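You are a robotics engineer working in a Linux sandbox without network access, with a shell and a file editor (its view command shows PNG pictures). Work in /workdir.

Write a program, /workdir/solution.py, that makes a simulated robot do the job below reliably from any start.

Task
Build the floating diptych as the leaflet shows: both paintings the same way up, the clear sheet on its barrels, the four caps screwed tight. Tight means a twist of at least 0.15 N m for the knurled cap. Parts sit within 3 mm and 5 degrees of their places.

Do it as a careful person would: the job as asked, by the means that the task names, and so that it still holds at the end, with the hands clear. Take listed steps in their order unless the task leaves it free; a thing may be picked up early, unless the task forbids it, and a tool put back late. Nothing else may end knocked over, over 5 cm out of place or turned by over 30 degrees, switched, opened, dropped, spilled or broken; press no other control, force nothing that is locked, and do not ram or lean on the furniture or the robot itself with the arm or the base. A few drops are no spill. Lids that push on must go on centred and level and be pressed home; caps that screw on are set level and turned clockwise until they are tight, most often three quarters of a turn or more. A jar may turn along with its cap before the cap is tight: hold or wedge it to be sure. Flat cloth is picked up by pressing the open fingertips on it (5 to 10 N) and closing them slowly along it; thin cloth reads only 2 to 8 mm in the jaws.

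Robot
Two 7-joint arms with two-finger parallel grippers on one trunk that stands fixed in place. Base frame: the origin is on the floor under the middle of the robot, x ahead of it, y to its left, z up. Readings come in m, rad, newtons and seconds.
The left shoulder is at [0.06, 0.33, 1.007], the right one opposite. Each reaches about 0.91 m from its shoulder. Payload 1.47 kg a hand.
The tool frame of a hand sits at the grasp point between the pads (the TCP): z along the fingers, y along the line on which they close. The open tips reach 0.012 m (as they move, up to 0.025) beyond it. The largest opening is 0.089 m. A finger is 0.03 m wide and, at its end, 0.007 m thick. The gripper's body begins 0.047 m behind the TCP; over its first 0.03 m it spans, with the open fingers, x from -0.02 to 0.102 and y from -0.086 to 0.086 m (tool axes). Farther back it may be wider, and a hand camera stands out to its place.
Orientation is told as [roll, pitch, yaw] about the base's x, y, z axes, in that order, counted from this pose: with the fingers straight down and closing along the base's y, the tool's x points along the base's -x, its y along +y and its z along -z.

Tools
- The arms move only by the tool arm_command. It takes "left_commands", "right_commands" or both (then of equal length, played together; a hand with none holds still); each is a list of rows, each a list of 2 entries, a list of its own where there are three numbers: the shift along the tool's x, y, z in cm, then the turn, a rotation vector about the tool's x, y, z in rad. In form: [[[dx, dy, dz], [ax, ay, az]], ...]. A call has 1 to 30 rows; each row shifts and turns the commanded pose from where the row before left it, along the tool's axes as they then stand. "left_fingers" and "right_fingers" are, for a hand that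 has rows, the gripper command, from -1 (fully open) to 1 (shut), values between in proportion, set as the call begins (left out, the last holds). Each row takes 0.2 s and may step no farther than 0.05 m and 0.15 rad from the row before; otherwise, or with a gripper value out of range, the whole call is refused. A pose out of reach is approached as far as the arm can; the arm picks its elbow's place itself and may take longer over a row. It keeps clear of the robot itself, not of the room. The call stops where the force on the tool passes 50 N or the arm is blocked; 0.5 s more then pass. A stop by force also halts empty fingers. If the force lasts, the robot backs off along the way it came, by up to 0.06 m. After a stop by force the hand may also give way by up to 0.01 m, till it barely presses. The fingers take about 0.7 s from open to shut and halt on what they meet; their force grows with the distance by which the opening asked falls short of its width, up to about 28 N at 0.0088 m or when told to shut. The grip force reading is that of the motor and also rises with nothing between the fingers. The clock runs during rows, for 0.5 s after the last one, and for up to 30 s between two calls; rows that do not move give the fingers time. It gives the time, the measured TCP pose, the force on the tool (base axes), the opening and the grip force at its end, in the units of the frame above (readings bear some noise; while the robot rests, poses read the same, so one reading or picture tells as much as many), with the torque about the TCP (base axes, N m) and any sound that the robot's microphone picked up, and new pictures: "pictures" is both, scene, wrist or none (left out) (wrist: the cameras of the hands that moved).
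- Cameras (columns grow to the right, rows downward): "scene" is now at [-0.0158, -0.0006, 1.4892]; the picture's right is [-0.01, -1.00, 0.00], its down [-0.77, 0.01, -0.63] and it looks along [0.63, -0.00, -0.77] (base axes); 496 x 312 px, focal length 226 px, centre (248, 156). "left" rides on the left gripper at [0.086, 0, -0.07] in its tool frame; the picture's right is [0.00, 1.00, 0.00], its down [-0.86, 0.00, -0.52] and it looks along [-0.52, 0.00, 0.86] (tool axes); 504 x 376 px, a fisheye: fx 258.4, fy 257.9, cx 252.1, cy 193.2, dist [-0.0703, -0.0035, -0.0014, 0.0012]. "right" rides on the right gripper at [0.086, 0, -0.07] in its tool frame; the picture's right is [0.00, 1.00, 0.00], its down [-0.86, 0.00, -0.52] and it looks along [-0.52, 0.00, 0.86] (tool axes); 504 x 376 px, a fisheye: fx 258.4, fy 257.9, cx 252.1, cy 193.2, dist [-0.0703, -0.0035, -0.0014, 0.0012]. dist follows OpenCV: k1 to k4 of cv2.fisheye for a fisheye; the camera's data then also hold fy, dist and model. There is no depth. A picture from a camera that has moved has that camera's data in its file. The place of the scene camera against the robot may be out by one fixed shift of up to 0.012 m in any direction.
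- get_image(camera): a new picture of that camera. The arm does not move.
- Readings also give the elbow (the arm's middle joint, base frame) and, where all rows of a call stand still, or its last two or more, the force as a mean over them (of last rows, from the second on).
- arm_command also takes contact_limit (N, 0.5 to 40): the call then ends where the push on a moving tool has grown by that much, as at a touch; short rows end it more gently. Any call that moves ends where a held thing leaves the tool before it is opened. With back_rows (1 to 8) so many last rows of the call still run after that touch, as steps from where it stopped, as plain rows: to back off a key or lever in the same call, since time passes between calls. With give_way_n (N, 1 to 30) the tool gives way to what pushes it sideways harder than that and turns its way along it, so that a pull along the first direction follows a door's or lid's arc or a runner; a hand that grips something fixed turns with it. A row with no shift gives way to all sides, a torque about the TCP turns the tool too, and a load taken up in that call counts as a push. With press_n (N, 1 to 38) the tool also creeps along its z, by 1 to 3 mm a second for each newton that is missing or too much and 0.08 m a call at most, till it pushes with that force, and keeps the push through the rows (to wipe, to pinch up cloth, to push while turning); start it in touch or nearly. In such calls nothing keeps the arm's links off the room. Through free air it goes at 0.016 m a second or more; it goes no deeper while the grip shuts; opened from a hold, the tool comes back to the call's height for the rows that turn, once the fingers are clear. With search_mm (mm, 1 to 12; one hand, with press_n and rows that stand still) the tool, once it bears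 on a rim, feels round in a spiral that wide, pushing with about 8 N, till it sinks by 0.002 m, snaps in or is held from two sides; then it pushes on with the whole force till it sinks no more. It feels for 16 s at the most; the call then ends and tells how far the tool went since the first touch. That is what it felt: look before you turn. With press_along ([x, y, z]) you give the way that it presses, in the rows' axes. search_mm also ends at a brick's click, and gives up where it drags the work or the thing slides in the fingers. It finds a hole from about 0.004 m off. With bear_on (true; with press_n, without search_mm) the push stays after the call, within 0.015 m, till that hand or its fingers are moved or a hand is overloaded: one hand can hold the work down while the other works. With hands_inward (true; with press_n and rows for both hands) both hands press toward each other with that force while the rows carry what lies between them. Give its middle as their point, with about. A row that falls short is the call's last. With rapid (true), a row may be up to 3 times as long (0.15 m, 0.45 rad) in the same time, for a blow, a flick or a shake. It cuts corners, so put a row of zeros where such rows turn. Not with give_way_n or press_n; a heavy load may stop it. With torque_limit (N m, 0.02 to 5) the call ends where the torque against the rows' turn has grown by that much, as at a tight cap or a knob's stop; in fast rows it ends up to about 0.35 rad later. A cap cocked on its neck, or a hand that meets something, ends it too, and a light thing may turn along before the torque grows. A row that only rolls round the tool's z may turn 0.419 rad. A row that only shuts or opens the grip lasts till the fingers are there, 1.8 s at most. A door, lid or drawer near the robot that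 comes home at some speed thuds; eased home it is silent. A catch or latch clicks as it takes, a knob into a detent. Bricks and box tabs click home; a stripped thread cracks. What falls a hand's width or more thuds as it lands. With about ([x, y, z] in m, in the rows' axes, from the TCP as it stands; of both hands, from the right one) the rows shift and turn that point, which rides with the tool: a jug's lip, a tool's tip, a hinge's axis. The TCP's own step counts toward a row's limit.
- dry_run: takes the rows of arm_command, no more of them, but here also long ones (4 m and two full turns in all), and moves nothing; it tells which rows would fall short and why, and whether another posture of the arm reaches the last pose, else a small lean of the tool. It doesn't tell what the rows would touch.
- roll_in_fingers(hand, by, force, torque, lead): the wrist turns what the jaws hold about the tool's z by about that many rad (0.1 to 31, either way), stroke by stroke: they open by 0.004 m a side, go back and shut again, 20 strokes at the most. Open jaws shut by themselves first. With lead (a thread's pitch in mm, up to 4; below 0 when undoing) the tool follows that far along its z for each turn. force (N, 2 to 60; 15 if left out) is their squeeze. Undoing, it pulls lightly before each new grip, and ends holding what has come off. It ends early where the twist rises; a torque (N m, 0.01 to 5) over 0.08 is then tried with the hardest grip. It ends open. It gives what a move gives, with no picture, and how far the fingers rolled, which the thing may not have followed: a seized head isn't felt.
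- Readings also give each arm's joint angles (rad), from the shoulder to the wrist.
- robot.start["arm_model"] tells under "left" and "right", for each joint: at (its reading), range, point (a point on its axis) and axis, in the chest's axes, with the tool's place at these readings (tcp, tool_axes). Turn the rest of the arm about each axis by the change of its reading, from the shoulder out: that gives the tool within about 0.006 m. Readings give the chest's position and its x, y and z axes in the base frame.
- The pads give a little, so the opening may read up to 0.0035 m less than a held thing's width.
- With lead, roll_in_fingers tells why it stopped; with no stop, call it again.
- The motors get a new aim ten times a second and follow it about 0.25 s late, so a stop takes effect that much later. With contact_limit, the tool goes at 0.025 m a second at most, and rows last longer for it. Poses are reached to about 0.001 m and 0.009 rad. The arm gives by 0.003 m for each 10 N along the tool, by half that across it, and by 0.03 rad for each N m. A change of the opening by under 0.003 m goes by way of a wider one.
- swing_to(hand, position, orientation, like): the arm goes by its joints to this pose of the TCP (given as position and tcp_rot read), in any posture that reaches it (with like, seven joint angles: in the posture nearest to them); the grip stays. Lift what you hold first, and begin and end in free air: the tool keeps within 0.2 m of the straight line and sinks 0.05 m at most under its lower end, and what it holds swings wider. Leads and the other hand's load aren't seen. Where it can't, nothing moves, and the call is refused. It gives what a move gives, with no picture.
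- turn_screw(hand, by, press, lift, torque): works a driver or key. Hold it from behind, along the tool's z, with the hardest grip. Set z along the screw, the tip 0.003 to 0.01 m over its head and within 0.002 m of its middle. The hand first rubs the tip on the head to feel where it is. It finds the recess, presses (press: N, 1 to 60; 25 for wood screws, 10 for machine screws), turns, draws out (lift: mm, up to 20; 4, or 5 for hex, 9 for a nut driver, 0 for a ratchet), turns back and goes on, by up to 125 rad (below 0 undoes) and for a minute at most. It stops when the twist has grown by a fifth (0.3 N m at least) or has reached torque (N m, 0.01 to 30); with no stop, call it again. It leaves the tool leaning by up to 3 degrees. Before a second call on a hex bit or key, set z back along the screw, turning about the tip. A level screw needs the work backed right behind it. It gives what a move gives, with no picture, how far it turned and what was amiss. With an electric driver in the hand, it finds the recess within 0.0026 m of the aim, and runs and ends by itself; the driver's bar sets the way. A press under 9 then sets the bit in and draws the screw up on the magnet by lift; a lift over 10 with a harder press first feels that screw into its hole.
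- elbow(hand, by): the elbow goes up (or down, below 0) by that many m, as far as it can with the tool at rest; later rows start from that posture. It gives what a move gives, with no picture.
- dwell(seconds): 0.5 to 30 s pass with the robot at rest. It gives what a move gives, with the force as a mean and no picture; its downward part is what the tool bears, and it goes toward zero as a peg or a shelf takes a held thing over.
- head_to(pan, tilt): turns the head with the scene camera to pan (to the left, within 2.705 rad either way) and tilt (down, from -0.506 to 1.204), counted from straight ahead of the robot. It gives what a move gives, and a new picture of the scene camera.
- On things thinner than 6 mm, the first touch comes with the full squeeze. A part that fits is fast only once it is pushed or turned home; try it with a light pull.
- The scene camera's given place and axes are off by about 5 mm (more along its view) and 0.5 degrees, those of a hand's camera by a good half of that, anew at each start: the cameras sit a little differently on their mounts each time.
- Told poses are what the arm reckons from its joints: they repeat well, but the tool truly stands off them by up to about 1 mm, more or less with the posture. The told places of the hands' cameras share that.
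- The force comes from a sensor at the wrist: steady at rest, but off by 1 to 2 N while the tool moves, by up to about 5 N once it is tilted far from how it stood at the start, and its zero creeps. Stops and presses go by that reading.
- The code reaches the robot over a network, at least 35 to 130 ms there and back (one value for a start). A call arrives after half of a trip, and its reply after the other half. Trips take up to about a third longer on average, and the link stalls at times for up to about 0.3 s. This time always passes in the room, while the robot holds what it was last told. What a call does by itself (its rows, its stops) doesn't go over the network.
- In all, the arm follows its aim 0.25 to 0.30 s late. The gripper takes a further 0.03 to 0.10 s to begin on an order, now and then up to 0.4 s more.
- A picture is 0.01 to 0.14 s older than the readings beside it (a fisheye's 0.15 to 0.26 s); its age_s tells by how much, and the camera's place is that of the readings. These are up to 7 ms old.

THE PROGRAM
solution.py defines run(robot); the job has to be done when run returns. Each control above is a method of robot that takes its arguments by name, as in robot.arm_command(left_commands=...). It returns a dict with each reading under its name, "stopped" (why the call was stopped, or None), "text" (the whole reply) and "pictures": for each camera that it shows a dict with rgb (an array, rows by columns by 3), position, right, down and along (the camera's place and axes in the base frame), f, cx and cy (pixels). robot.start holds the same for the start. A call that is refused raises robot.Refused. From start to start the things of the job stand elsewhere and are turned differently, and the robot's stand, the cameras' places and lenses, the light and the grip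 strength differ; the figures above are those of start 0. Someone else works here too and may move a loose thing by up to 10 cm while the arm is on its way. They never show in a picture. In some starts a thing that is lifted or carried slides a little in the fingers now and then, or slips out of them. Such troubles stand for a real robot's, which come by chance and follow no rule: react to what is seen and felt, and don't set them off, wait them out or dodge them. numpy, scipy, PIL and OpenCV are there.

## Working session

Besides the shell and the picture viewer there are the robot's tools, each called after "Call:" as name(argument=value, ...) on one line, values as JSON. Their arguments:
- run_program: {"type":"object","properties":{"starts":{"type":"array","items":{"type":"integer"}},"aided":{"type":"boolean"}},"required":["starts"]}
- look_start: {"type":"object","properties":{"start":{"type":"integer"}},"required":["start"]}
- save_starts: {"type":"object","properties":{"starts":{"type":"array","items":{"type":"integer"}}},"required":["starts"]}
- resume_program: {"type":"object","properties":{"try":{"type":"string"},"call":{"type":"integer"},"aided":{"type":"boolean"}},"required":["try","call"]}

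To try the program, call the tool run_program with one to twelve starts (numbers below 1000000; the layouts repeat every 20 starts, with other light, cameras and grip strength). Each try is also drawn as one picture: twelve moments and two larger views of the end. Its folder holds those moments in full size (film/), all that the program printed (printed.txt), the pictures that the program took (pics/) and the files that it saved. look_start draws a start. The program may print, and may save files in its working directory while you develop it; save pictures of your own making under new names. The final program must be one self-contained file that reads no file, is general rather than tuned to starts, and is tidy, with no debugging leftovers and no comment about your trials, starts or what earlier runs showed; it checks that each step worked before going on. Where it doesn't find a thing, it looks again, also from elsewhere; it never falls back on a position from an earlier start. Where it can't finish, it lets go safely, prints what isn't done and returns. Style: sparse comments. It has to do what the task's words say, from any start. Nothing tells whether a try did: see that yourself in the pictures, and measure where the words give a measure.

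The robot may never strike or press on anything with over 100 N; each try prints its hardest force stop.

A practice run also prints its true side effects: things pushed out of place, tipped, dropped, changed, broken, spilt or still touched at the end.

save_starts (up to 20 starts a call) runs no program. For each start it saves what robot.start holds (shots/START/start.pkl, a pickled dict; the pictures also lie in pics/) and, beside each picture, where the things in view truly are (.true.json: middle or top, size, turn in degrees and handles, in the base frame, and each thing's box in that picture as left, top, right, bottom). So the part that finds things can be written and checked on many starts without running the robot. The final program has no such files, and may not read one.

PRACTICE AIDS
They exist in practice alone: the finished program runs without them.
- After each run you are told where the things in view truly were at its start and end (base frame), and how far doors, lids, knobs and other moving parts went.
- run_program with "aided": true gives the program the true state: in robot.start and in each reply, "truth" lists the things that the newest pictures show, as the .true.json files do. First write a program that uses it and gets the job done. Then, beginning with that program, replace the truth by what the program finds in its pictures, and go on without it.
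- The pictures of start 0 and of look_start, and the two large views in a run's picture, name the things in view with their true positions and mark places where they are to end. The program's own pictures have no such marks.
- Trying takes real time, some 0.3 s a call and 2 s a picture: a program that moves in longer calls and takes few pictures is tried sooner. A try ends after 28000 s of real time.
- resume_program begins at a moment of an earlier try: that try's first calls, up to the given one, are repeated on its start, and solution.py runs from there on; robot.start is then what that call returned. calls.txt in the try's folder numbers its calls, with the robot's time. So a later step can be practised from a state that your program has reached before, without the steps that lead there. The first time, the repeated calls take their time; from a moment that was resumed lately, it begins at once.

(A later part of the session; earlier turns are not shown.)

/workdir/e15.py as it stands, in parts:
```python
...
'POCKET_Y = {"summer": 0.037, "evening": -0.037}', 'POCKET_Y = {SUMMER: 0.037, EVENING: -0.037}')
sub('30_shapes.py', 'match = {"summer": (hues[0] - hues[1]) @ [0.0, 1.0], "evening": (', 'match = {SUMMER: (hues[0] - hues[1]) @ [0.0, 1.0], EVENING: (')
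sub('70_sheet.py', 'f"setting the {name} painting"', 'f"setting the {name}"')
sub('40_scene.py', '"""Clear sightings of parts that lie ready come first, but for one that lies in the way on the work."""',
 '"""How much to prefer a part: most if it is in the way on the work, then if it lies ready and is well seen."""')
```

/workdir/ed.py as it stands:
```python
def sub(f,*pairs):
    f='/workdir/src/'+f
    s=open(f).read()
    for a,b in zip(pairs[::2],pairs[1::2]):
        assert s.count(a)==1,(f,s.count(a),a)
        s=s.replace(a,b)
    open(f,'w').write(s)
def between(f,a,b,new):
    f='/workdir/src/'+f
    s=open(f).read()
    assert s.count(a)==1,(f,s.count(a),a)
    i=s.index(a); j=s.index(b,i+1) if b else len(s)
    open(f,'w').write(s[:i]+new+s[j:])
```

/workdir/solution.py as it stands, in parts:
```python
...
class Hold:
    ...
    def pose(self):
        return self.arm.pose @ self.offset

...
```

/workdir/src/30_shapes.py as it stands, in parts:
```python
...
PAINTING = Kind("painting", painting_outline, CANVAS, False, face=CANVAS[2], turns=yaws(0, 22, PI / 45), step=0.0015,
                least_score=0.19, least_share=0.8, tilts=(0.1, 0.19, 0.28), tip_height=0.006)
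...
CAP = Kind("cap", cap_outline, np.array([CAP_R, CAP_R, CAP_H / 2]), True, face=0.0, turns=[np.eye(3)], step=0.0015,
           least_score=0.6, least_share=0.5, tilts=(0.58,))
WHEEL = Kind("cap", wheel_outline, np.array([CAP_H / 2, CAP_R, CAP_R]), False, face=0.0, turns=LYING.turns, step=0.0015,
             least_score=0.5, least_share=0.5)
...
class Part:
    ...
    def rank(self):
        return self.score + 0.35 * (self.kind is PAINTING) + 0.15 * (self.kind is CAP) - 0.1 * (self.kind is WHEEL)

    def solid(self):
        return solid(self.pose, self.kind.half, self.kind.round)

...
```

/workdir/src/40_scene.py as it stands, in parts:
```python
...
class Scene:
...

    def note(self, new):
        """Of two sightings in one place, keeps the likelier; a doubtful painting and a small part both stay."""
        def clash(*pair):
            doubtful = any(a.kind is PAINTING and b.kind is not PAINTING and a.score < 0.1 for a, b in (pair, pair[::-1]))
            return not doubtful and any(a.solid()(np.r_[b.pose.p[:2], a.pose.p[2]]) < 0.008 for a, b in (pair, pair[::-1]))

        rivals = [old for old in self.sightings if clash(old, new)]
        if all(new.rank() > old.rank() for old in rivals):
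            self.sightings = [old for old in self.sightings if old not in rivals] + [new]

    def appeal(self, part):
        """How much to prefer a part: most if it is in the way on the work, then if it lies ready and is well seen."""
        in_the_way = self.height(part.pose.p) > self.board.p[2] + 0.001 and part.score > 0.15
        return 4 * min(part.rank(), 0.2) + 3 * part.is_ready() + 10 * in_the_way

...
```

```bash
cd /workdir && python - <<'EOF'
from ed import *
between('40_scene.py','    def note(self, new):','    def appeal(self, part):','''    def note(self, new):
        """Of two sightings in one place, keeps the likelier; a doubtful painting and a small part both stay."""
        def doubtful(a, b):
            return a.kind is PAINTING and b.kind is not PAINTING and a.score < 0.1

        def covers(a, b):
            return a.solid()(np.r_[b.pose.p[:2], a.pose.p[2]]) < 0.008 and not (doubtful(a, b) or doubtful(b, a))

        rivals = [old for old in self.sightings if covers(old, new) or covers(new, old)]
        if all(new.rank() > old.rank() for old in rivals):
            self.sightings = [old for old in self.sightings if old not in rivals] + [new]

''')
sub('40_scene.py','4 * min(part.rank(), 0.2)','4 * min(part.score, 0.2)')
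sub('30_shapes.py','self.score + 0.35 * (self.kind is PAINTING) + 0.15 * (self.kind is CAP) - 0.1 * (self.kind is WHEEL)','self.score + 0.45 * (self.kind is PAINTING) + 0.25 * (self.kind is CAP)')
EOF
python build.py final && diff final_v10.py solution.py; awk 'length>120' solution.py | head; python -m pyflakes solution.py 2>&1 | head
```

```text
1934 lines
551a552,560
>     def hits(self, view, middle, half, levels):
>         """Where the part may lie. A painting's thin border needs each level and range of turns searched by itself."""
>         passes = [(np.mean(levels), self.turns, 8)]
>         if self is PAINTING:
>             passes = [(level, self.turns[k:k + 15], 4) for level in levels for k in range(0, len(self.turns), 15)]
>         for level, turns, count in passes:
>             centre = np.r_[middle[:2], level + self.half[2]]
>             yield from search(view, self.outline, centre, half, self.step, turns, count, self.least_score, self.face)
> 
588c597
<         return self.score + 0.35 * (self.kind is PAINTING) + 0.15 * (self.kind is CAP) - 0.1 * (self.kind is WHEEL)
---
>         return self.score + 0.45 * (self.kind is PAINTING) + 0.25 * (self.kind is CAP)
781c790
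<         hulls, level = self.look_alikes(), self.height(self.plaque.p) + 0.002
---
>         hulls, levels = self.look_alikes(), [self.height(self.plaque.p) + 0.002]
785c794
<             level = self.table + BOARD[2]
---
>             levels = [self.table, self.board.p[2]]
788,790c797
<             centre = np.r_[middle[:2], level + kind.half[2]]
<             hits = search(view, kind.outline, centre, half, kind.step, kind.turns, 8, kind.least_score, kind.face)
<             for score, pose in hits:
---
>             for score, pose in kind.hits(view, middle, half, levels):
806c813,816
<         """Of two sightings in one place, keeps the likelier."""
---
>         """Of two sightings in one place, keeps the likelier; a doubtful painting and a small part both stay."""
>         def doubtful(a, b):
>             return a.kind is PAINTING and b.kind is not PAINTING and a.score < 0.1
> 
808,809c818
<             doubtful = a.kind is PAINTING and b.kind is not PAINTING and a.score < 0.1
<             return not doubtful and a.solid()(np.r_[b.pose.p[:2], a.pose.p[2]]) < 0.008
---
>             return a.solid()(np.r_[b.pose.p[:2], a.pose.p[2]]) < 0.008 and not (doubtful(a, b) or doubtful(b, a))
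818c827
<         return 4 * min(part.rank(), 0.2) + 3 * part.is_ready() + 10 * in_the_way
---
>         return 4 * min(part.score, 0.2) + 3 * part.is_ready() + 10 * in_the_way
python3.13: No module named pyflakes
```

Call:
run_program(starts=[142,143,144,145,146,147,148,149,150,151,152,161])

```text
start 142: the program ran to its end; ended at 849 s after 283 calls; force stops 0; side effects: none; picture: runs/034_start142/film.png
truly, at the start (base frame, m): summer painting middle [0.474, -0.213, 0.756], turned -5.0 degrees; evening painting middle [0.751, -0.274, 0.753], turned -151.0 degrees; clear cover sheet middle [0.575, 0.32, 0.796], turned -90.0 degrees; spacer barrel middle [0.396, -0.326, 0.76], turned 96.0 degrees; spacer barrel middle [0.416, 0.001, 0.76], turned -155.0 degrees; spacer barrel middle [0.473, -0.046, 0.76], turned 137.0 degrees; spacer barrel middle [0.504, -0.358, 0.76], turned 64.0 degrees; knurled cap middle [0.665, -0.178, 0.756], turned -40.0 degrees; knurled cap middle [0.665, -0.416, 0.756], turned 62.0 degrees; knurled cap middle [0.672, -0.284, 0.756], turned 84.0 degrees; knurled cap middle [0.541, -0.401, 0.756], turned 145.0 degrees; blue work board middle [0.555, 0.02, 0.767], turned -90.0 degrees; walnut plaque middle [0.585, 0.02, 0.774], turned -90.0 degrees; diptych leaflet middle [0.868, 0.071, 0.873], turned -86.0 degrees
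truly, at the end (base frame, m): summer painting middle [0.584, 0.058, 0.77], turned -90.0 degrees; evening painting middle [0.584, -0.015, 0.77], turned -90.0 degrees; clear cover sheet middle [0.583, 0.023, 0.791], turned -90.0 degrees; spacer barrel middle [0.645, -0.068, 0.778], turned 139.0 degrees; spacer barrel middle [0.525, 0.112, 0.778], turned -155.0 degrees; spacer barrel middle [0.524, -0.068, 0.778], turned 171.0 degrees; spacer barrel middle [0.645, 0.112, 0.778], turned 79.0 degrees; knurled cap middle [0.524, 0.112, 0.8], turned 5.0 degrees; knurled cap middle [0.644, 0.112, 0.8], turned 96.0 degrees
Trouble with screwing on cap 2: the cap slipped out.
The diptych is built.

start 143: the program ran to its end; ended at 941 s after 351 calls; force stops 0; side effects: none; picture: runs/034_start143/film.png
truly, at the start (base frame, m): summer painting middle [0.406, -0.201, 0.756], turned 139.0 degrees; evening painting middle [0.334, -0.008, 0.756], turned -131.0 degrees; clear cover sheet middle [0.475, 0.32, 0.796], turned -90.0 degrees; spacer barrel middle [0.439, -0.437, 0.749], turned -170.0 degrees; spacer barrel middle [0.295, -0.331, 0.76], turned -171.0 degrees; spacer barrel middle [0.301, -0.133, 0.76], turned -118.0 degrees; spacer barrel middle [0.526, -0.286, 0.76], turned 137.0 degrees; knurled cap middle [0.557, -0.226, 0.756], turned -15.0 degrees; knurled cap middle [0.282, -0.175, 0.752], turned -165.0 degrees; knurled cap middle [0.338, -0.427, 0.753], turned -76.0 degrees; knurled cap middle [0.309, -0.282, 0.756], turned 46.0 degrees; walnut plaque middle [0.485, 0.02, 0.774], turned -90.0 degrees; blue work board middle [0.455, 0.02, 0.767], turned -90.0 degrees; diptych leaflet middle [0.74, 0.144, 0.873], turned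 -93.0 degrees
truly, at the end (base frame, m): summer painting middle [0.487, 0.056, 0.77], turned -90.0 degrees; evening painting middle [0.487, -0.018, 0.77], turned -90.0 degrees; clear cover sheet middle [0.486, 0.021, 0.791], turned -90.0 degrees; spacer barrel middle [0.427, -0.07, 0.778], turned 176.0 degrees; spacer barrel middle [0.427, 0.111, 0.778], turned 176.0 degrees; spacer barrel middle [0.547, 0.11, 0.778], turned -118.0 degrees; spacer barrel middle [0.547, -0.069, 0.778], turned 138.0 degrees; knurled cap middle [0.547, -0.07, 0.8], turned 15.0 degrees; knurled cap middle [0.427, -0.07, 0.8], turned -152.0 degrees; knurled cap middle [0.427, 0.11, 0.8], turned 62.0 degrees; knurled cap middle [0.547, 0.11, 0.8], turned 60.0 degrees
Trouble with setting barrel 4: the barrel slipped out.
The diptych is built.

start 144: the program ran to its end; ended at 861 s after 307 calls; force stops 0; side effects: none; picture: runs/034_start144/film.png
truly, at the start (base frame, m): summer painting middle [0.353, -0.216, 0.756], turned 70.0 degrees; evening painting middle [0.691, -0.273, 0.753], turned 19.0 degrees; clear cover sheet middle [0.525, 0.32, 0.796], turned -90.0 degrees; spacer barrel middle [0.654, -0.171, 0.76], turned 18.0 degrees; spacer barrel middle [0.541, -0.203, 0.76], turned 144.0 degrees; spacer barrel middle [0.648, -0.415, 0.76], turned -41.0 degrees; spacer barrel middle [0.528, -0.313, 0.76], turned -106.0 degrees; knurled cap middle [0.368, -0.305, 0.756], turned -127.0 degrees; knurled cap middle [0.556, -0.259, 0.756], turned -157.0 degrees; knurled cap middle [0.564, -0.377, 0.756], turned -79.0 degrees; knurled cap middle [0.596, -0.133, 0.756], turned 128.0 degrees; blue work board middle [0.505, 0.02, 0.767], turned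 -90.0 degrees; walnut plaque middle [0.535, 0.02, 0.774], turned -90.0 degrees; diptych leaflet middle [0.814, 0.054, 0.873], turned -87.0 degrees
truly, at the end (base frame, m): summer painting middle [0.535, 0.057, 0.77], turned -90.0 degrees; evening painting middle [0.535, -0.018, 0.77], turned -90.0 degrees; clear cover sheet middle [0.535, 0.019, 0.791], turned -90.0 degrees; spacer barrel middle [0.474, -0.071, 0.778], turned -9.0 degrees; spacer barrel middle [0.595, 0.11, 0.778], turned -170.0 degrees; spacer barrel middle [0.475, 0.11, 0.778], turned 5.0 degrees; spacer barrel middle [0.594, -0.071, 0.778], turned -61.0 degrees; knurled cap middle [0.474, 0.109, 0.8], turned -100.0 degrees; knurled cap middle [0.594, 0.109, 0.8], turned -128.0 degrees; knurled cap middle [0.594, -0.071, 0.8], turned -53.0 degrees; knurled cap middle [0.474, -0.071, 0.8], turned 48.0 degrees
The diptych is built.

start 145: the program ran to its end; ended at 868 s after 296 calls; force stops 0; side effects: none; picture: runs/034_start145/film.png
truly, at the start (base frame, m): summer painting middle [0.242, -0.101, 0.756], turned -12.0 degrees; evening painting middle [0.395, -0.072, 0.756], turned 123.0 degrees; clear cover sheet middle [0.425, 0.42, 0.796], turned -90.0 degrees; spacer barrel middle [0.556, -0.207, 0.76], turned -95.0 degrees; spacer barrel middle [0.319, 0.139, 0.76], turned -91.0 degrees; spacer barrel middle [0.355, -0.364, 0.751], turned -95.0 degrees; spacer barrel middle [0.346, -0.213, 0.76], turned -66.0 degrees; knurled cap middle [0.44, -0.15, 0.756], turned -71.0 degrees; knurled cap middle [0.488, -0.297, 0.756], turned 86.0 degrees; knurled cap middle [0.233, -0.314, 0.753], turned -153.0 degrees; knurled cap middle [0.305, -0.115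, 0.756], turned -168.0 degrees; walnut plaque middle [0.435, 0.12, 0.774], turned -90.0 degrees; blue work board middle [0.405, 0.12, 0.767], turned -90.0 degrees; diptych leaflet middle [0.687, 0.079, 0.873], turned -91.0 degrees
truly, at the end (base frame, m): summer painting middle [0.435, 0.156, 0.77], turned -90.0 degrees; evening painting middle [0.433, 0.082, 0.77], turned -90.0 degrees; clear cover sheet middle [0.434, 0.12, 0.791], turned -90.0 degrees; spacer barrel middle [0.373, 0.03, 0.778], turned -30.0 degrees; spacer barrel middle [0.375, 0.21, 0.778], turned -47.0 degrees; spacer barrel middle [0.495, 0.21, 0.778], turned -56.0 degrees; spacer barrel middle [0.493, 0.03, 0.778], turned -51.0 degrees; knurled cap middle [0.494, 0.029, 0.8], turned -75.0 degrees; knurled cap middle [0.374, 0.21, 0.8], turned 112.0 degrees; knurled cap middle [0.374, 0.03, 0.8], turned -143.0 degrees; knurled cap middle [0.494, 0.209, 0.8], turned -172.0 degrees
The diptych is built.

start 146: the program ran to its end; ended at 970 s after 299 calls; force stops 0; side effects: none; picture: runs/034_start146/film.png
truly, at the start (base frame, m): summer painting middle [0.536, -0.207, 0.756], turned 83.0 degrees; evening painting middle [0.309, 0.095, 0.756], turned 86.0 degrees; clear cover sheet middle [0.475, 0.42, 0.796], turned -90.0 degrees; spacer barrel middle [0.591, -0.051, 0.76], turned -117.0 degrees; spacer barrel middle [0.613, -0.212, 0.76], turned -163.0 degrees; spacer barrel middle [0.292, -0.194, 0.76], turned -94.0 degrees; spacer barrel middle [0.701, -0.126, 0.751], turned 179.0 degrees; knurled cap middle [0.377, 0.023, 0.756], turned 96.0 degrees; knurled cap middle [0.385, -0.378, 0.747], turned 178.0 degrees; knurled cap middle [0.329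, -0.156, 0.756], turned -179.0 degrees; knurled cap middle [0.323, -0.273, 0.756], turned -91.0 degrees; walnut plaque middle [0.485, 0.12, 0.774], turned -90.0 degrees; blue work board middle [0.455, 0.12, 0.767], turned -90.0 degrees; diptych leaflet middle [0.769, 0.128, 0.873], turned -86.0 degrees
truly, at the end (base frame, m): summer painting middle [0.486, 0.156, 0.77], turned -90.0 degrees; evening painting middle [0.486, 0.083, 0.77], turned -90.0 degrees; clear cover sheet middle [0.486, 0.12, 0.791], turned -90.0 degrees; spacer barrel middle [0.545, 0.211, 0.778], turned -87.0 degrees; spacer barrel middle [0.546, 0.03, 0.778], turned -149.0 degrees; spacer barrel middle [0.426, 0.21, 0.778], turned -83.0 degrees; spacer barrel middle [0.426, 0.03, 0.778], turned -45.0 degrees; knurled cap middle [0.425, 0.209, 0.8], turned 140.0 degrees; knurled cap middle [0.426, 0.029, 0.8], turned -110.0 degrees; knurled cap middle [0.545, 0.21, 0.8], turned 179.0 degrees; knurled cap middle [0.546, 0.03, 0.8], turned -104.0 degrees
The diptych is built.

start 147: the program ran to its end; ended at 936 s after 306 calls; force stops 0; side effects: none; picture: runs/034_start147/film.png
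truly, at the start (base frame, m): summer painting middle [0.402, -0.081, 0.756], turned 12.0 degrees; evening painting middle [0.61, -0.127, 0.753], turned 109.0 degrees; clear cover sheet middle [0.425, 0.42, 0.796], turned -90.0 degrees; spacer barrel middle [0.52, -0.288, 0.76], turned 152.0 degrees; spacer barrel middle [0.244, -0.135, 0.76], turned -147.0 degrees; spacer barrel middle [0.303, 0.104, 0.76], turned -130.0 degrees; spacer barrel middle [0.448, -0.279, 0.76], turned -84.0 degrees; knurled cap middle [0.407, -0.211, 0.756], turned -79.0 degrees; knurled cap middle [0.226, -0.058, 0.747], turned -50.0 degrees; knurled cap middle [0.317, -0.24, 0.756], turned 124.0 degrees; knurled cap middle [0.568, -0.278, 0.756], turned -29.0 degrees; walnut plaque middle [0.435, 0.12, 0.774], turned -90.0 degrees; blue work board middle [0.405, 0.12, 0.767], turned -90.0 degrees; diptych leaflet middle [0.713, 0.193, 0.873], turned -86.0 degrees
truly, at the end (base frame, m): summer painting middle [0.434, 0.157, 0.77], turned -90.0 degrees; evening painting middle [0.433, 0.083, 0.77], turned -91.0 degrees; clear cover sheet middle [0.434, 0.119, 0.791], turned -90.0 degrees; spacer barrel middle [0.374, 0.211, 0.778], turned -133.0 degrees; spacer barrel middle [0.372, 0.031, 0.778], turned -133.0 degrees; spacer barrel middle [0.495, 0.209, 0.778], turned -161.0 degrees; spacer barrel middle [0.492, 0.029, 0.778], turned -26.0 degrees; knurled cap middle [0.494, 0.209, 0.8], turned -69.0 degrees; knurled cap middle [0.372, 0.031, 0.8], turned -17.0 degrees; knurled cap middle [0.374, 0.211, 0.8], turned 151.0 degrees; knurled cap middle [0.492, 0.029, 0.8], turned -62.0 degrees
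Trouble with setting barrel 3: stopped in row 12 (right hand): the held thing left the tool; the commanded pose is now the measured one.
The diptych is built.

start 148: the program ran to its end; ended at 898 s after 291 calls; force stops 0; side effects: none; picture: runs/034_start148/film.png
truly, at the start (base frame, m): summer painting middle [0.353, -0.147, 0.756], turned 47.0 degrees; evening painting middle [0.593, -0.332, 0.754], turned 56.0 degrees; clear cover sheet middle [0.425, 0.37, 0.796], turned -90.0 degrees; spacer barrel middle [0.444, -0.091, 0.76], turned 142.0 degrees; spacer barrel middle [0.716, -0.158, 0.751], turned -72.0 degrees; spacer barrel middle [0.55, -0.126, 0.76], turned 128.0 degrees; spacer barrel middle [0.548, -0.252, 0.76], turned 142.0 degrees; knurled cap middle [0.473, -0.259, 0.756], turned 170.0 degrees; knurled cap middle [0.365, -0.356, 0.756], turned 66.0 degrees; knurled cap middle [0.247, -0.285, 0.756], turned 64.0 degrees; knurled cap middle [0.436, -0.402, 0.747], turned -18.0 degrees; walnut plaque middle [0.435, 0.07, 0.774], turned -90.0 degrees; blue work board middle [0.405, 0.07, 0.767], turned -90.0 degrees; diptych leaflet middle [0.676, 0.125, 0.873], turned -90.0 degrees
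truly, at the end (base frame, m): summer painting middle [0.434, 0.107, 0.77], turned -90.0 degrees; evening painting middle [0.433, 0.033, 0.77], turned -90.0 degrees; clear cover sheet middle [0.434, 0.07, 0.791], turned -90.0 degrees; spacer barrel middle [0.493, -0.02, 0.778], turned 139.0 degrees; spacer barrel middle [0.375, 0.161, 0.778], turned 61.0 degrees; spacer barrel middle [0.373, -0.019, 0.778], turned -66.0 degrees; spacer barrel middle [0.495, 0.159, 0.778], turned -171.0 degrees; knurled cap middle [0.374, 0.16, 0.8], turned -135.0 degrees; knurled cap middle [0.494, 0.159, 0.8], turned 96.0 degrees; knurled cap middle [0.494, -0.021, 0.8], turned 46.0 degrees; knurled cap middle [0.374, -0.02, 0.8], turned 11.0 degrees
Trouble with screwing on cap 3: the fingers missed the cap.
The diptych is built.

start 149: the program ran to its end; ended at 885 s after 309 calls; force stops 0; side effects: none; picture: runs/034_start149/film.png
truly, at the start (base frame, m): summer painting middle [0.375, -0.054, 0.756], turned -83.0 degrees; evening painting middle [0.46, -0.404, 0.756], turned 146.0 degrees; clear cover sheet middle [0.525, 0.27, 0.796], turned -90.0 degrees; spacer barrel middle [0.382, -0.119, 0.76], turned -71.0 degrees; spacer barrel middle [0.357, -0.364, 0.76], turned -7.0 degrees; spacer barrel middle [0.353, -0.451, 0.76], turned 89.0 degrees; spacer barrel middle [0.624, -0.264, 0.76], turned -158.0 degrees; knurled cap middle [0.677, -0.348, 0.753], turned -109.0 degrees; knurled cap middle [0.631, -0.479, 0.752], turned -19.0 degrees; knurled cap middle [0.36, -0.402, 0.756], turned -81.0 degrees; knurled cap middle [0.548, -0.361, 0.756], turned 28.0 degrees; blue work board middle [0.505, -0.03, 0.767], turned -90.0 degrees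; walnut plaque middle [0.535, -0.03, 0.774], turned -90.0 degrees; diptych leaflet middle [0.786, -0.056, 0.873], turned -90.0 degrees
truly, at the end (base frame, m): summer painting middle [0.538, 0.008, 0.77], turned -90.0 degrees; evening painting middle [0.539, -0.067, 0.77], turned -90.0 degrees; clear cover sheet middle [0.538, -0.03, 0.791], turned -90.0 degrees; spacer barrel middle [0.597, 0.061, 0.778], turned -55.0 degrees; spacer barrel middle [0.478, -0.12, 0.778], turned 100.0 degrees; spacer barrel middle [0.477, 0.06, 0.778], turned -150.0 degrees; spacer barrel middle [0.599, -0.119, 0.778], turned -95.0 degrees; knurled cap middle [0.478, -0.12, 0.8], turned -128.0 degrees; knurled cap middle [0.477, 0.06, 0.8], turned 92.0 degrees; knurled cap middle [0.597, 0.061, 0.8], turned -55.0 degrees; knurled cap middle [0.598, -0.119, 0.8], turned 10.0 degrees
The diptych is built.

start 150: the program ran to its end; ended at 916 s after 304 calls; force stops 0; side effects: none; picture: runs/034_start150/film.png
truly, at the start (base frame, m): summer painting middle [0.526, -0.07, 0.756], turned 18.0 degrees; evening painting middle [0.617, -0.395, 0.747], turned 77.0 degrees; clear cover sheet middle [0.575, 0.42, 0.796], turned -90.0 degrees; spacer barrel middle [0.774, -0.245, 0.751], turned 49.0 degrees; spacer barrel middle [0.516, -0.363, 0.751], turned -160.0 degrees; spacer barrel middle [0.451, -0.05, 0.76], turned 138.0 degrees; spacer barrel middle [0.82, -0.133, 0.751], turned 90.0 degrees; knurled cap middle [0.444, -0.371, 0.747], turned 70.0 degrees; knurled cap middle [0.555, -0.272, 0.756], turned -117.0 degrees; knurled cap middle [0.393, -0.214, 0.756], turned 40.0 degrees; knurled cap middle [0.409, -0.101, 0.756], turned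 -162.0 degrees; blue work board middle [0.555, 0.12, 0.767], turned -90.0 degrees; walnut plaque middle [0.585, 0.12, 0.774], turned -90.0 degrees
truly, at the end (base frame, m): summer painting middle [0.586, 0.156, 0.77], turned -90.0 degrees; evening painting middle [0.584, 0.083, 0.77], turned -91.0 degrees; clear cover sheet middle [0.585, 0.12, 0.791], turned -91.0 degrees; spacer barrel middle [0.526, 0.211, 0.778], turned 79.0 degrees; spacer barrel middle [0.646, 0.21, 0.778], turned -115.0 degrees; spacer barrel middle [0.644, 0.029, 0.778], turned 148.0 degrees; spacer barrel middle [0.524, 0.031, 0.778], turned 119.0 degrees; knurled cap middle [0.646, 0.209, 0.8], turned 98.0 degrees; knurled cap middle [0.644, 0.029, 0.8], turned -108.0 degrees; knurled cap middle [0.524, 0.03, 0.8], turned 51.0 degrees; knurled cap middle [0.526, 0.21, 0.8], turned 178.0 degrees
Trouble with setting the evening painting: stopped in row 30 (right hand): the held thing left the tool; the commanded pose is now the measured one.
The diptych is built.

start 151: the program ran to its end; ended at 873 s after 301 calls; force stops 0; side effects: none; picture: runs/034_start151/film.png
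truly, at the start (base frame, m): summer painting middle [0.413, -0.068, 0.756], turned -92.0 degrees; evening painting middle [0.614, -0.146, 0.756], turned -148.0 degrees; clear cover sheet middle [0.575, 0.42, 0.796], turned -90.0 degrees; spacer barrel middle [0.545, -0.047, 0.76], turned -57.0 degrees; spacer barrel middle [0.411, -0.124, 0.76], turned -103.0 degrees; spacer barrel middle [0.57, -0.4, 0.751], turned -11.0 degrees; spacer barrel middle [0.435, 0.024, 0.76], turned 72.0 degrees; knurled cap middle [0.535, -0.219, 0.756], turned -39.0 degrees; knurled cap middle [0.529, -0.162, 0.756], turned -38.0 degrees; knurled cap middle [0.382, -0.185, 0.752], turned 164.0 degrees; knurled cap middle [0.514, -0.38, 0.747], turned 156.0 degrees; blue work board middle [0.555, 0.12, 0.767], turned -90.0 degrees; walnut plaque middle [0.585, 0.12, 0.774], turned -90.0 degrees
truly, at the end (base frame, m): summer painting middle [0.585, 0.158, 0.77], turned -90.0 degrees; evening painting middle [0.584, 0.084, 0.77], turned -90.0 degrees; clear cover sheet middle [0.585, 0.12, 0.791], turned -90.0 degrees; spacer barrel middle [0.525, 0.212, 0.778], turned -27.0 degrees; spacer barrel middle [0.523, 0.032, 0.778], turned -60.0 degrees; spacer barrel middle [0.643, 0.031, 0.778], turned 2.0 degrees; knurled cap middle [0.645, 0.21, 0.8], turned -11.0 degrees; knurled cap middle [0.643, 0.03, 0.8], turned -27.0 degrees; knurled cap middle [0.523, 0.031, 0.8], turned 158.0 degrees; knurled cap middle [0.525, 0.211, 0.8], turned -180.0 degrees
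The diptych is built.

start 152: the program ran to its end; ended at 1015 s after 333 calls; force stops 0; side effects: none; picture: runs/034_start152/film.png
truly, at the start (base frame, m): summer painting middle [0.436, -0.06, 0.756], turned 104.0 degrees; evening painting middle [0.393, 0.052, 0.756], turned -165.0 degrees; clear cover sheet middle [0.575, 0.42, 0.796], turned -90.0 degrees; spacer barrel middle [0.414, -0.362, 0.751], turned -40.0 degrees; spacer barrel middle [0.534, -0.332, 0.749], turned -1.0 degrees; spacer barrel middle [0.625, -0.317, 0.76], turned 59.0 degrees; spacer barrel middle [0.635, -0.197, 0.76], turned -56.0 degrees; knurled cap middle [0.513, -0.148, 0.756], turned 111.0 degrees; knurled cap middle [0.673, -0.31, 0.756], turned -171.0 degrees; knurled cap middle [0.593, -0.201, 0.756], turned 97.0 degrees; knurled cap middle [0.364, -0.128, 0.747], turned -19.0 degrees; blue work board middle [0.555, 0.12, 0.767], turned -90.0 degrees; walnut plaque middle [0.585, 0.12, 0.774], turned -90.0 degrees
truly, at the end (base frame, m): summer painting middle [0.585, 0.157, 0.77], turned -91.0 degrees; evening painting middle [0.584, 0.083, 0.77], turned -90.0 degrees; clear cover sheet middle [0.584, 0.119, 0.791], turned -90.0 degrees; spacer barrel middle [0.644, 0.03, 0.778], turned -26.0 degrees; spacer barrel middle [0.523, 0.031, 0.778], turned 142.0 degrees; spacer barrel middle [0.645, 0.209, 0.778], turned 87.0 degrees; spacer barrel middle [0.525, 0.21, 0.778], turned -29.0 degrees; knurled cap middle [0.644, 0.029, 0.8], turned 110.0 degrees; knurled cap middle [0.645, 0.209, 0.8], turned -126.0 degrees; knurled cap middle [0.525, 0.21, 0.8], turned 109.0 degrees; knurled cap middle [0.524, 0.03, 0.8], turned 11.0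 degrees
Trouble with setting the summer painting: the fingers missed the summer painting.
Trouble with setting barrel 3: stopped in row 10 (right hand): the held thing left the tool; the commanded pose is now the measured one.
The diptych is built.

start 161: the program ran to its end; ended at 875 s after 306 calls; force stops 0; side effects: none; picture: runs/034_start161/film.png
truly, at the start (base frame, m): summer painting middle [0.381, -0.274, 0.756], turned -52.0 degrees; evening painting middle [0.725, -0.136, 0.747], turned -53.0 degrees; clear cover sheet middle [0.525, 0.42, 0.796], turned -90.0 degrees; spacer barrel middle [0.621, -0.075, 0.76], turned 155.0 degrees; spacer barrel middle [0.648, 0.027, 0.76], turned 105.0 degrees; spacer barrel middle [0.657, -0.276, 0.76], turned 66.0 degrees; spacer barrel middle [0.54, -0.072, 0.76], turned 45.0 degrees; knurled cap middle [0.43, -0.375, 0.747], turned -83.0 degrees; knurled cap middle [0.426, 0.003, 0.756], turned -65.0 degrees; knurled cap middle [0.348, -0.091, 0.756], turned 50.0 degrees; knurled cap middle [0.601, -0.328, 0.753], turned -151.0 degrees; blue work board middle [0.505, 0.12, 0.767], turned -90.0 degrees; walnut plaque middle [0.535, 0.12, 0.774], turned -90.0 degrees; diptych leaflet middle [0.821, 0.159, 0.873], turned -99.0 degrees
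truly, at the end (base frame, m): summer painting middle [0.535, 0.156, 0.77], turned -90.0 degrees; evening painting middle [0.535, 0.083, 0.77], turned -89.0 degrees; clear cover sheet middle [0.535, 0.12, 0.791], turned -90.0 degrees; spacer barrel middle [0.595, 0.211, 0.778], turned 170.0 degrees; spacer barrel middle [0.475, 0.03, 0.778], turned -27.0 degrees; spacer barrel middle [0.475, 0.21, 0.778], turned 116.0 degrees; spacer barrel middle [0.596, 0.03, 0.778], turned 30.0 degrees; knurled cap middle [0.475, 0.03, 0.8], turned -57.0 degrees; knurled cap middle [0.594, 0.21, 0.8], turned -54.0 degrees; knurled cap middle [0.595, 0.03, 0.8], turned 16.0 degrees; knurled cap middle [0.474, 0.21, 0.8], turned 103.0 degrees
Trouble with setting the summer painting: the summer painting slipped out.
Trouble with setting barrel 4: the barrel slipped out.
The diptych is built.
```

```bash
cd /workdir && cp solution.py final_v11.py && rm -rf src_v11 && cp -r src src_v11 && cat endm.py && python endm.py 034
```

```text
import sys,glob
from PIL import Image, ImageDraw
run=sys.argv[1]
dirs=sorted(glob.glob(f'runs/{run}_start*'))
n=len(dirs); cols=4
W=Image.new('RGB',(440*cols,340*((n+cols-1)//cols)))
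for i,d in enumerate(dirs):
    p=sorted(glob.glob(d+'/pics/*.png'))[-1]
    c=Image.open(p).convert('RGB').crop((32,0,472,340)); ImageDraw.Draw(c).text((4,325),d,fill=(255,255,0))
    W.paste(c,(440*(i%cols),340*(i//cols)))
W.save('v/end.png')
W=Image.new('RGB',(640*3,400*((n+2)//3)))
for i,d in enumerate(dirs):
    c=Image.open(sorted(glob.glob(d+'/film/*.png'))[-1]).convert('RGB'); ImageDraw.Draw(c).text((4,385),d,fill=(255,255,0))
    W.paste(c,(640*(i%3),400*(i//3)))
W.save('v/end2.png')
```

View /workdir/v/end.png

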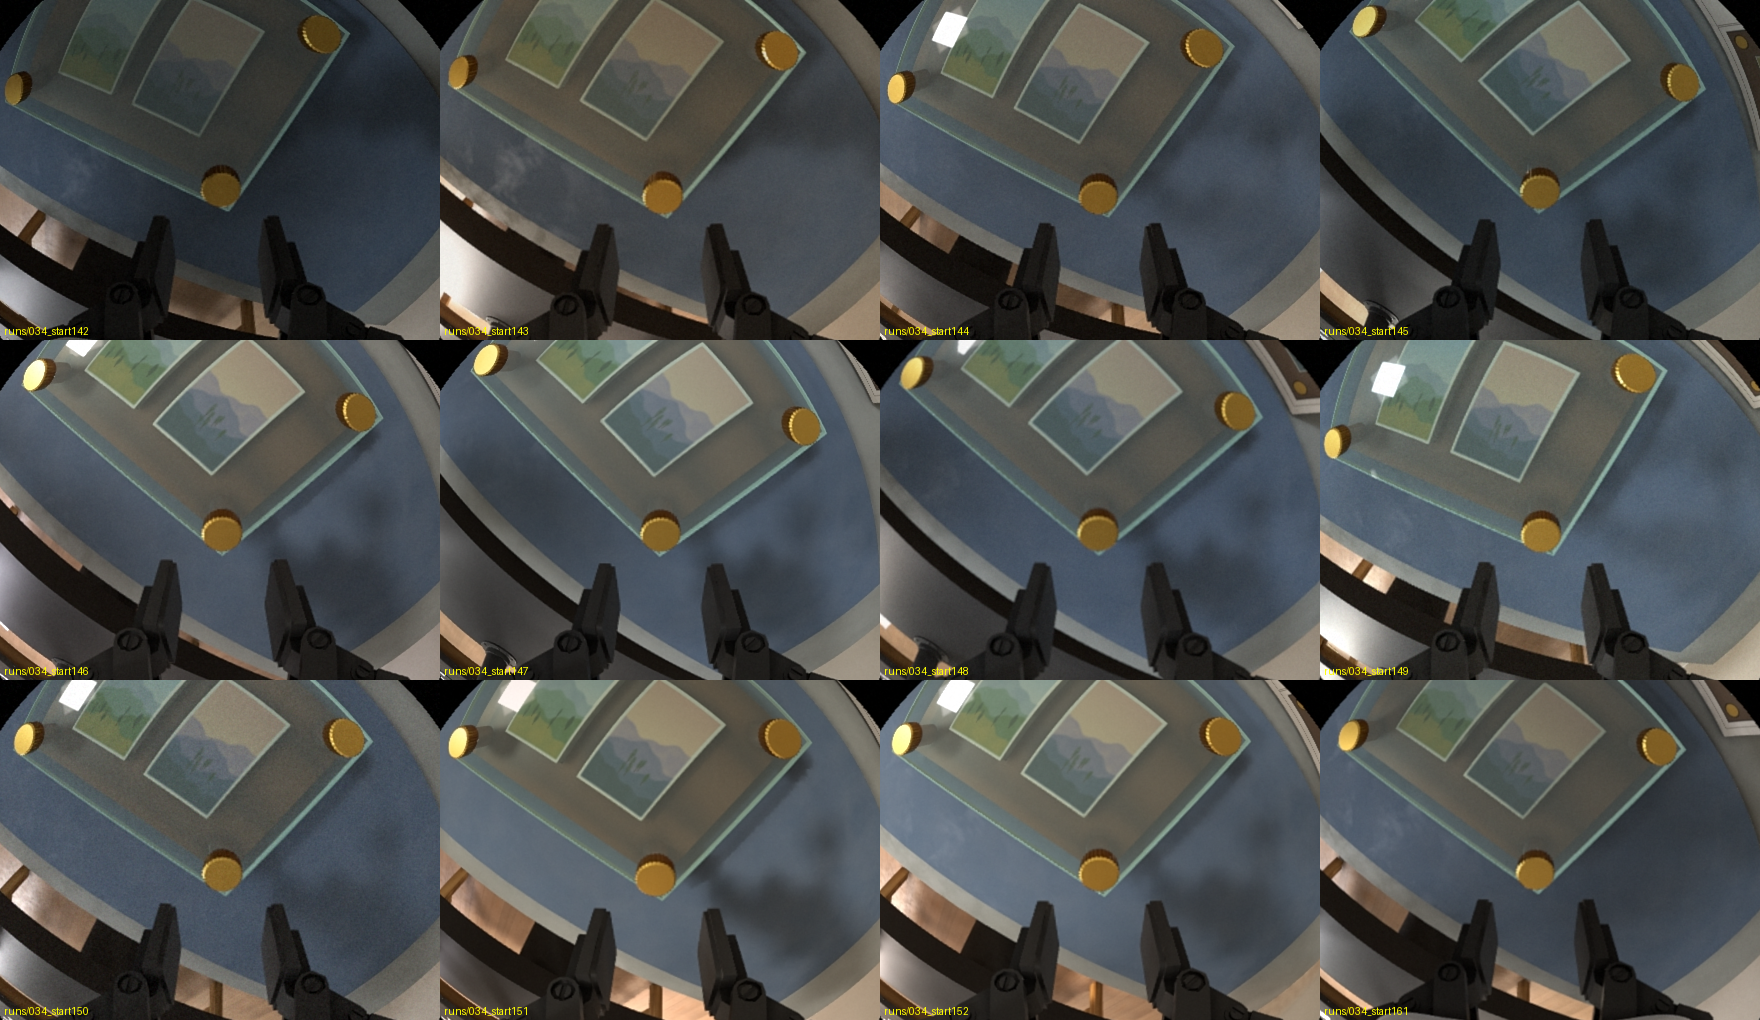

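View /workdir/v/end2.png

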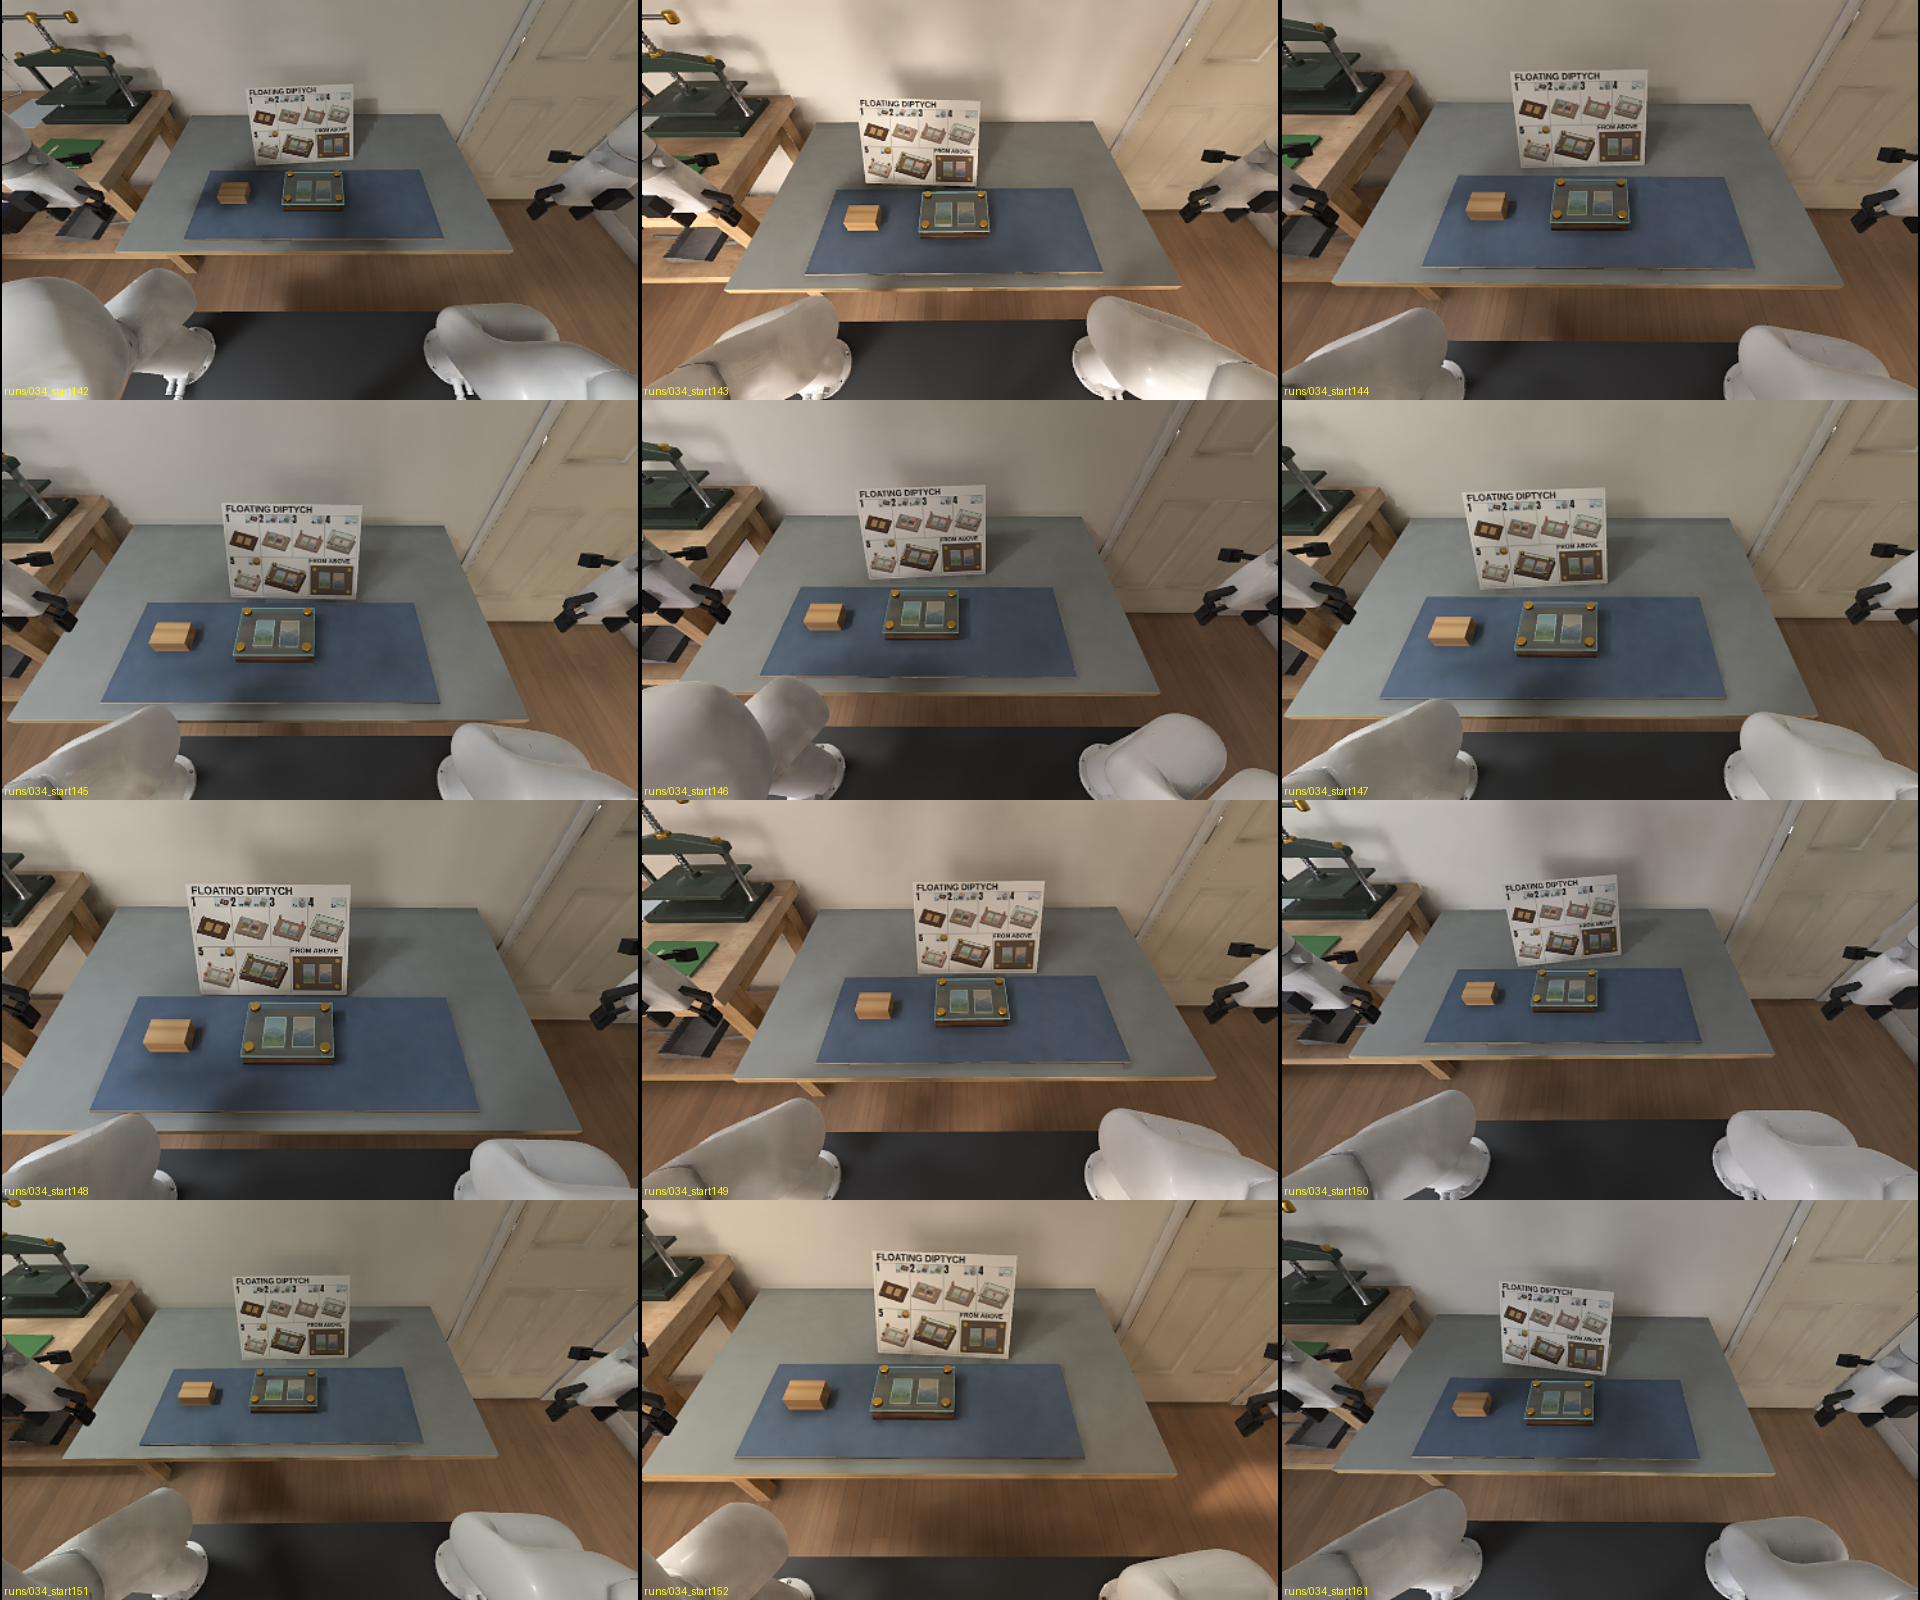

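```bash
cd /workdir && ls runs/034_start152 runs/034_start152/pics | head -50 && sed -n 55,100p runs/034_start152/calls.txt | cut -c1-200; sed -n 100,205p src/70_sheet.py
```

```text
runs/034_start152:
calls.txt
film
film.png
pics
printed.txt
solution.py

runs/034_start152/pics:
000_left.json
000_left.png
000_right.json
000_right.png
000_scene.json
000_scene.png
004_scene.json
004_scene.png
006_left.json
006_left.png
009_left.json
009_left.png
011_left.json
011_left.png
014_left.json
014_left.png
016_left.json
016_left.png
024_left.json
024_left.png
028_right.json
028_right.png
030_right.json
030_right.png
033_right.json
033_right.png
035_right.json
035_right.png
038_right.json
038_right.png
045_right.json
045_right.png
048_right.json
048_right.png
050_right.json
050_right.png
052_right.json
052_right.png
055_right.json
055_right.png
058_right.json
55 102.8 s get_image
56 104.7 s arm_command
57 107.1 s arm_command
58 108.7 s arm_command
59 108.8 s get_image
60 110.4 s arm_command
61 115.9 s arm_command
62 115.9 s get_image
63 117.6 s arm_command
64 120.2 s arm_command
65 122.0 s arm_command
66 123.6 s arm_command
67 125.0 s arm_command
68 125.1 s get_image
69 131.8 s arm_command
70 133.4 s arm_command
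71 133.4 s get_image
72 135.1 s arm_command
73 137.5 s arm_command
74 139.3 s arm_command
75 139.3 s get_image
76 140.8 s arm_command
77 143.8 s arm_command
78 143.8 s get_image
79 145.3 s arm_command
80 147.9 s arm_command
81 149.7 s arm_command
82 151.5 s arm_command
83 152.9 s arm_command
84 153.0 s get_image
85 164.0 s arm_command
86 164.1 s get_image
87 167.0 s arm_command
88 169.4 s arm_command
89 171.0 s arm_command
90 171.1 s get_image
91 172.4 s arm_command
92 177.5 s arm_command
93 177.5 s get_image
94 179.2 s arm_command
95 180.6 s arm_command
96 182.2 s arm_command
97 185.7 s arm_command
98 187.3 s arm_command
99 188.7 s arm_command
100 188.8 s get_image
    def lay_sheet(self):
        self.take_sheet()
        self.carry_sheet(EZ * 0.025, shift=0.015)
        rim = STUD_HEIGHT - BARREL_H
        for probes in (6, 12, 18):
            goals = self.aim_sheet()
            move({arm: goal.moved(EZ * (rim + 0.008)) for arm, goal in goals.items()}, shift=0.008, rest=1)
            if feel_for_hole(goals, rim + 0.002, rim / 2, force=3, probes=probes):
                return self.release_sheet()
            self.carry_sheet(EZ * 0.008, shift=0.008)
        raise Mishap("the sheet won't go over the studs")

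    def install_sheet(self):
        scene = self.scene
        self.lay_sheet()
        place = scene.plaque.moved(EZ * SHEET_HEIGHT)
        view = self.view_of(self.right, place.p, place.yaw, 0.11)
        found = fit([view], sheet_outline, place, [0.004, 0.004, 0.005, 0.05, 0.05, 0.03], (8, 5, 3, 2))
        log("sheet seated?", (found.pose.p - place.p) * 1000, rotvec(found.pose.R @ place.R.T) * 57.3, round(found.share, 2), found.count)
        if not (found.good(0.5, 40) and found.pose.p[2] < place.p[2] + 0.004 and found.pose.tilt < 0.035):
            raise Mishap("the sheet doesn't lie on the barrels")
        scene.sheet_on = True
        scene.track_plaque(view)

    # -------- the caps

    def over_cap(self, seat):
        """Brings a hand over the cap on this seat; gives the arm and the tool pose that grips the cap."""
        scene, height = self.scene, fingertip(CAP.width) + CAP.tip_height + 0.001 - CAP.half[2]
        for again in (False, True):
            place = scene.plaque @ seat
            options = [(arm, arm.posed(place.p + EZ * height, 0 * EZ, twist))
                       for arm in (self.right, self.left) for twist in (0.0, -0.6, 0.6)]
            options = [(arm, tool) for arm, tool in options if arm.reaches(tool) and arm.reaches(tool.moved(EZ * 0.04))]
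            if not options:
                raise Stuck("a cap is out of reach")
            arm, tool = options[0]
            self.use(arm).travel(tool.moved(EZ * 0.055), CAP.width + 0.017)
            view = arm.look()
            if scene.track_plaque(view) is None and not again:
                self.refind_plaque(arm)
                continue
            cap = fit([view], cap_outline, scene.plaque @ seat, level_spread(0.002, 1e-5, 1e-5), (4, 3, 2))
            log("cap", (cap.pose.p - (scene.plaque @ seat).p) * 1000, round(cap.share, 2), cap.count)
            if cap.good(0.35):
                return arm, Pose(np.r_[cap.pose.p[:2], tool.p[2]], tool.R)
        scene.seats.pop()
        self.lost = arm, Part(CAP, place, "cap")
        raise Mishap("the cap is off its stud")

    def tighten(self, seat):
        """Runs a cap down its thread to the full twist; short turns then show that it stays fast."""
        arm, tool = self.over_cap(seat)
        if arm.lower(tool, 0.016, force=5) > 0.003:
            raise Mishap("the fingers met something at the cap")
        stops = 0
        for run_down in (15.0, 5.5, *[0.0] * 14):
            by, torque = (run_down, TIGHT) if run_down and not stops else (1.5, PROOF)
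            reply = self.robot.roll_in_fingers(hand=arm.side, by=by, force=20, torque=torque, lead=THREAD_LEAD_MM)
            arm.read(reply)
            log("roll", arm.side, arm.pose.p, reply["clock"], log.extra(reply))
            stops += TWISTED in reply["text"]
            if stops == 2:
                return arm.let_go(CAP.width + 0.017)
        raise Mishap("the cap turns without getting tight")

    def screw_on(self, seat):
        if self.scene.seats[-1].pose is not seat:
            self.install("cap", seat)
        self.tighten(seat)
        seat.p[2] -= THREAD_LENGTH

    def steps(self):
        """The leaflet's steps in their order, as arguments for attempt."""
        for name, y in POCKET_Y.items():
            yield f"setting the {name}", 12, self.install, name, Pose.flat([0, y, CANVAS[2] - 2 * POCKET[2]])
        for number, stud in enumerate(STUDS, 1):
            yield f"setting barrel {number}", 12, self.install, "barrel", Pose.flat(stud + EZ * BARREL_H / 2)
        yield "laying the sheet", 4, self.install_sheet
        for number, stud in enumerate(STUDS, 1):
            height = SHEET_HEIGHT + SHEET[2] + THREAD_LENGTH + CAP_H / 2
            yield f"screwing on cap {number}", 14, self.screw_on, Pose.flat(stud + EZ * height)

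    def stand_clear(self):
        self.free_hands()
        for arm in self.arms:
            if self.scene.leaflet is not None:
                arm.travel(arm.home, FULL_OPENING)


def run(robot):
    job = Job(robot)
    to_do = list(job.steps())
    try:
        job.get_bearings()
        while to_do:
            job.attempt(*to_do[0])
            del to_do[0]
        print("The diptych is built.")
    except (Stuck, Mishap, robot.Refused) as trouble:
        print(f"Stopped, as {trouble}. Not done: {', '.join(step[0] for step in to_do)}.")
    try:
        job.stand_clear()
    except (Mishap, robot.Refused) as trouble:
        print(f"The hands could not be taken all the way back: {trouble}.")
    log.truth("end")
```

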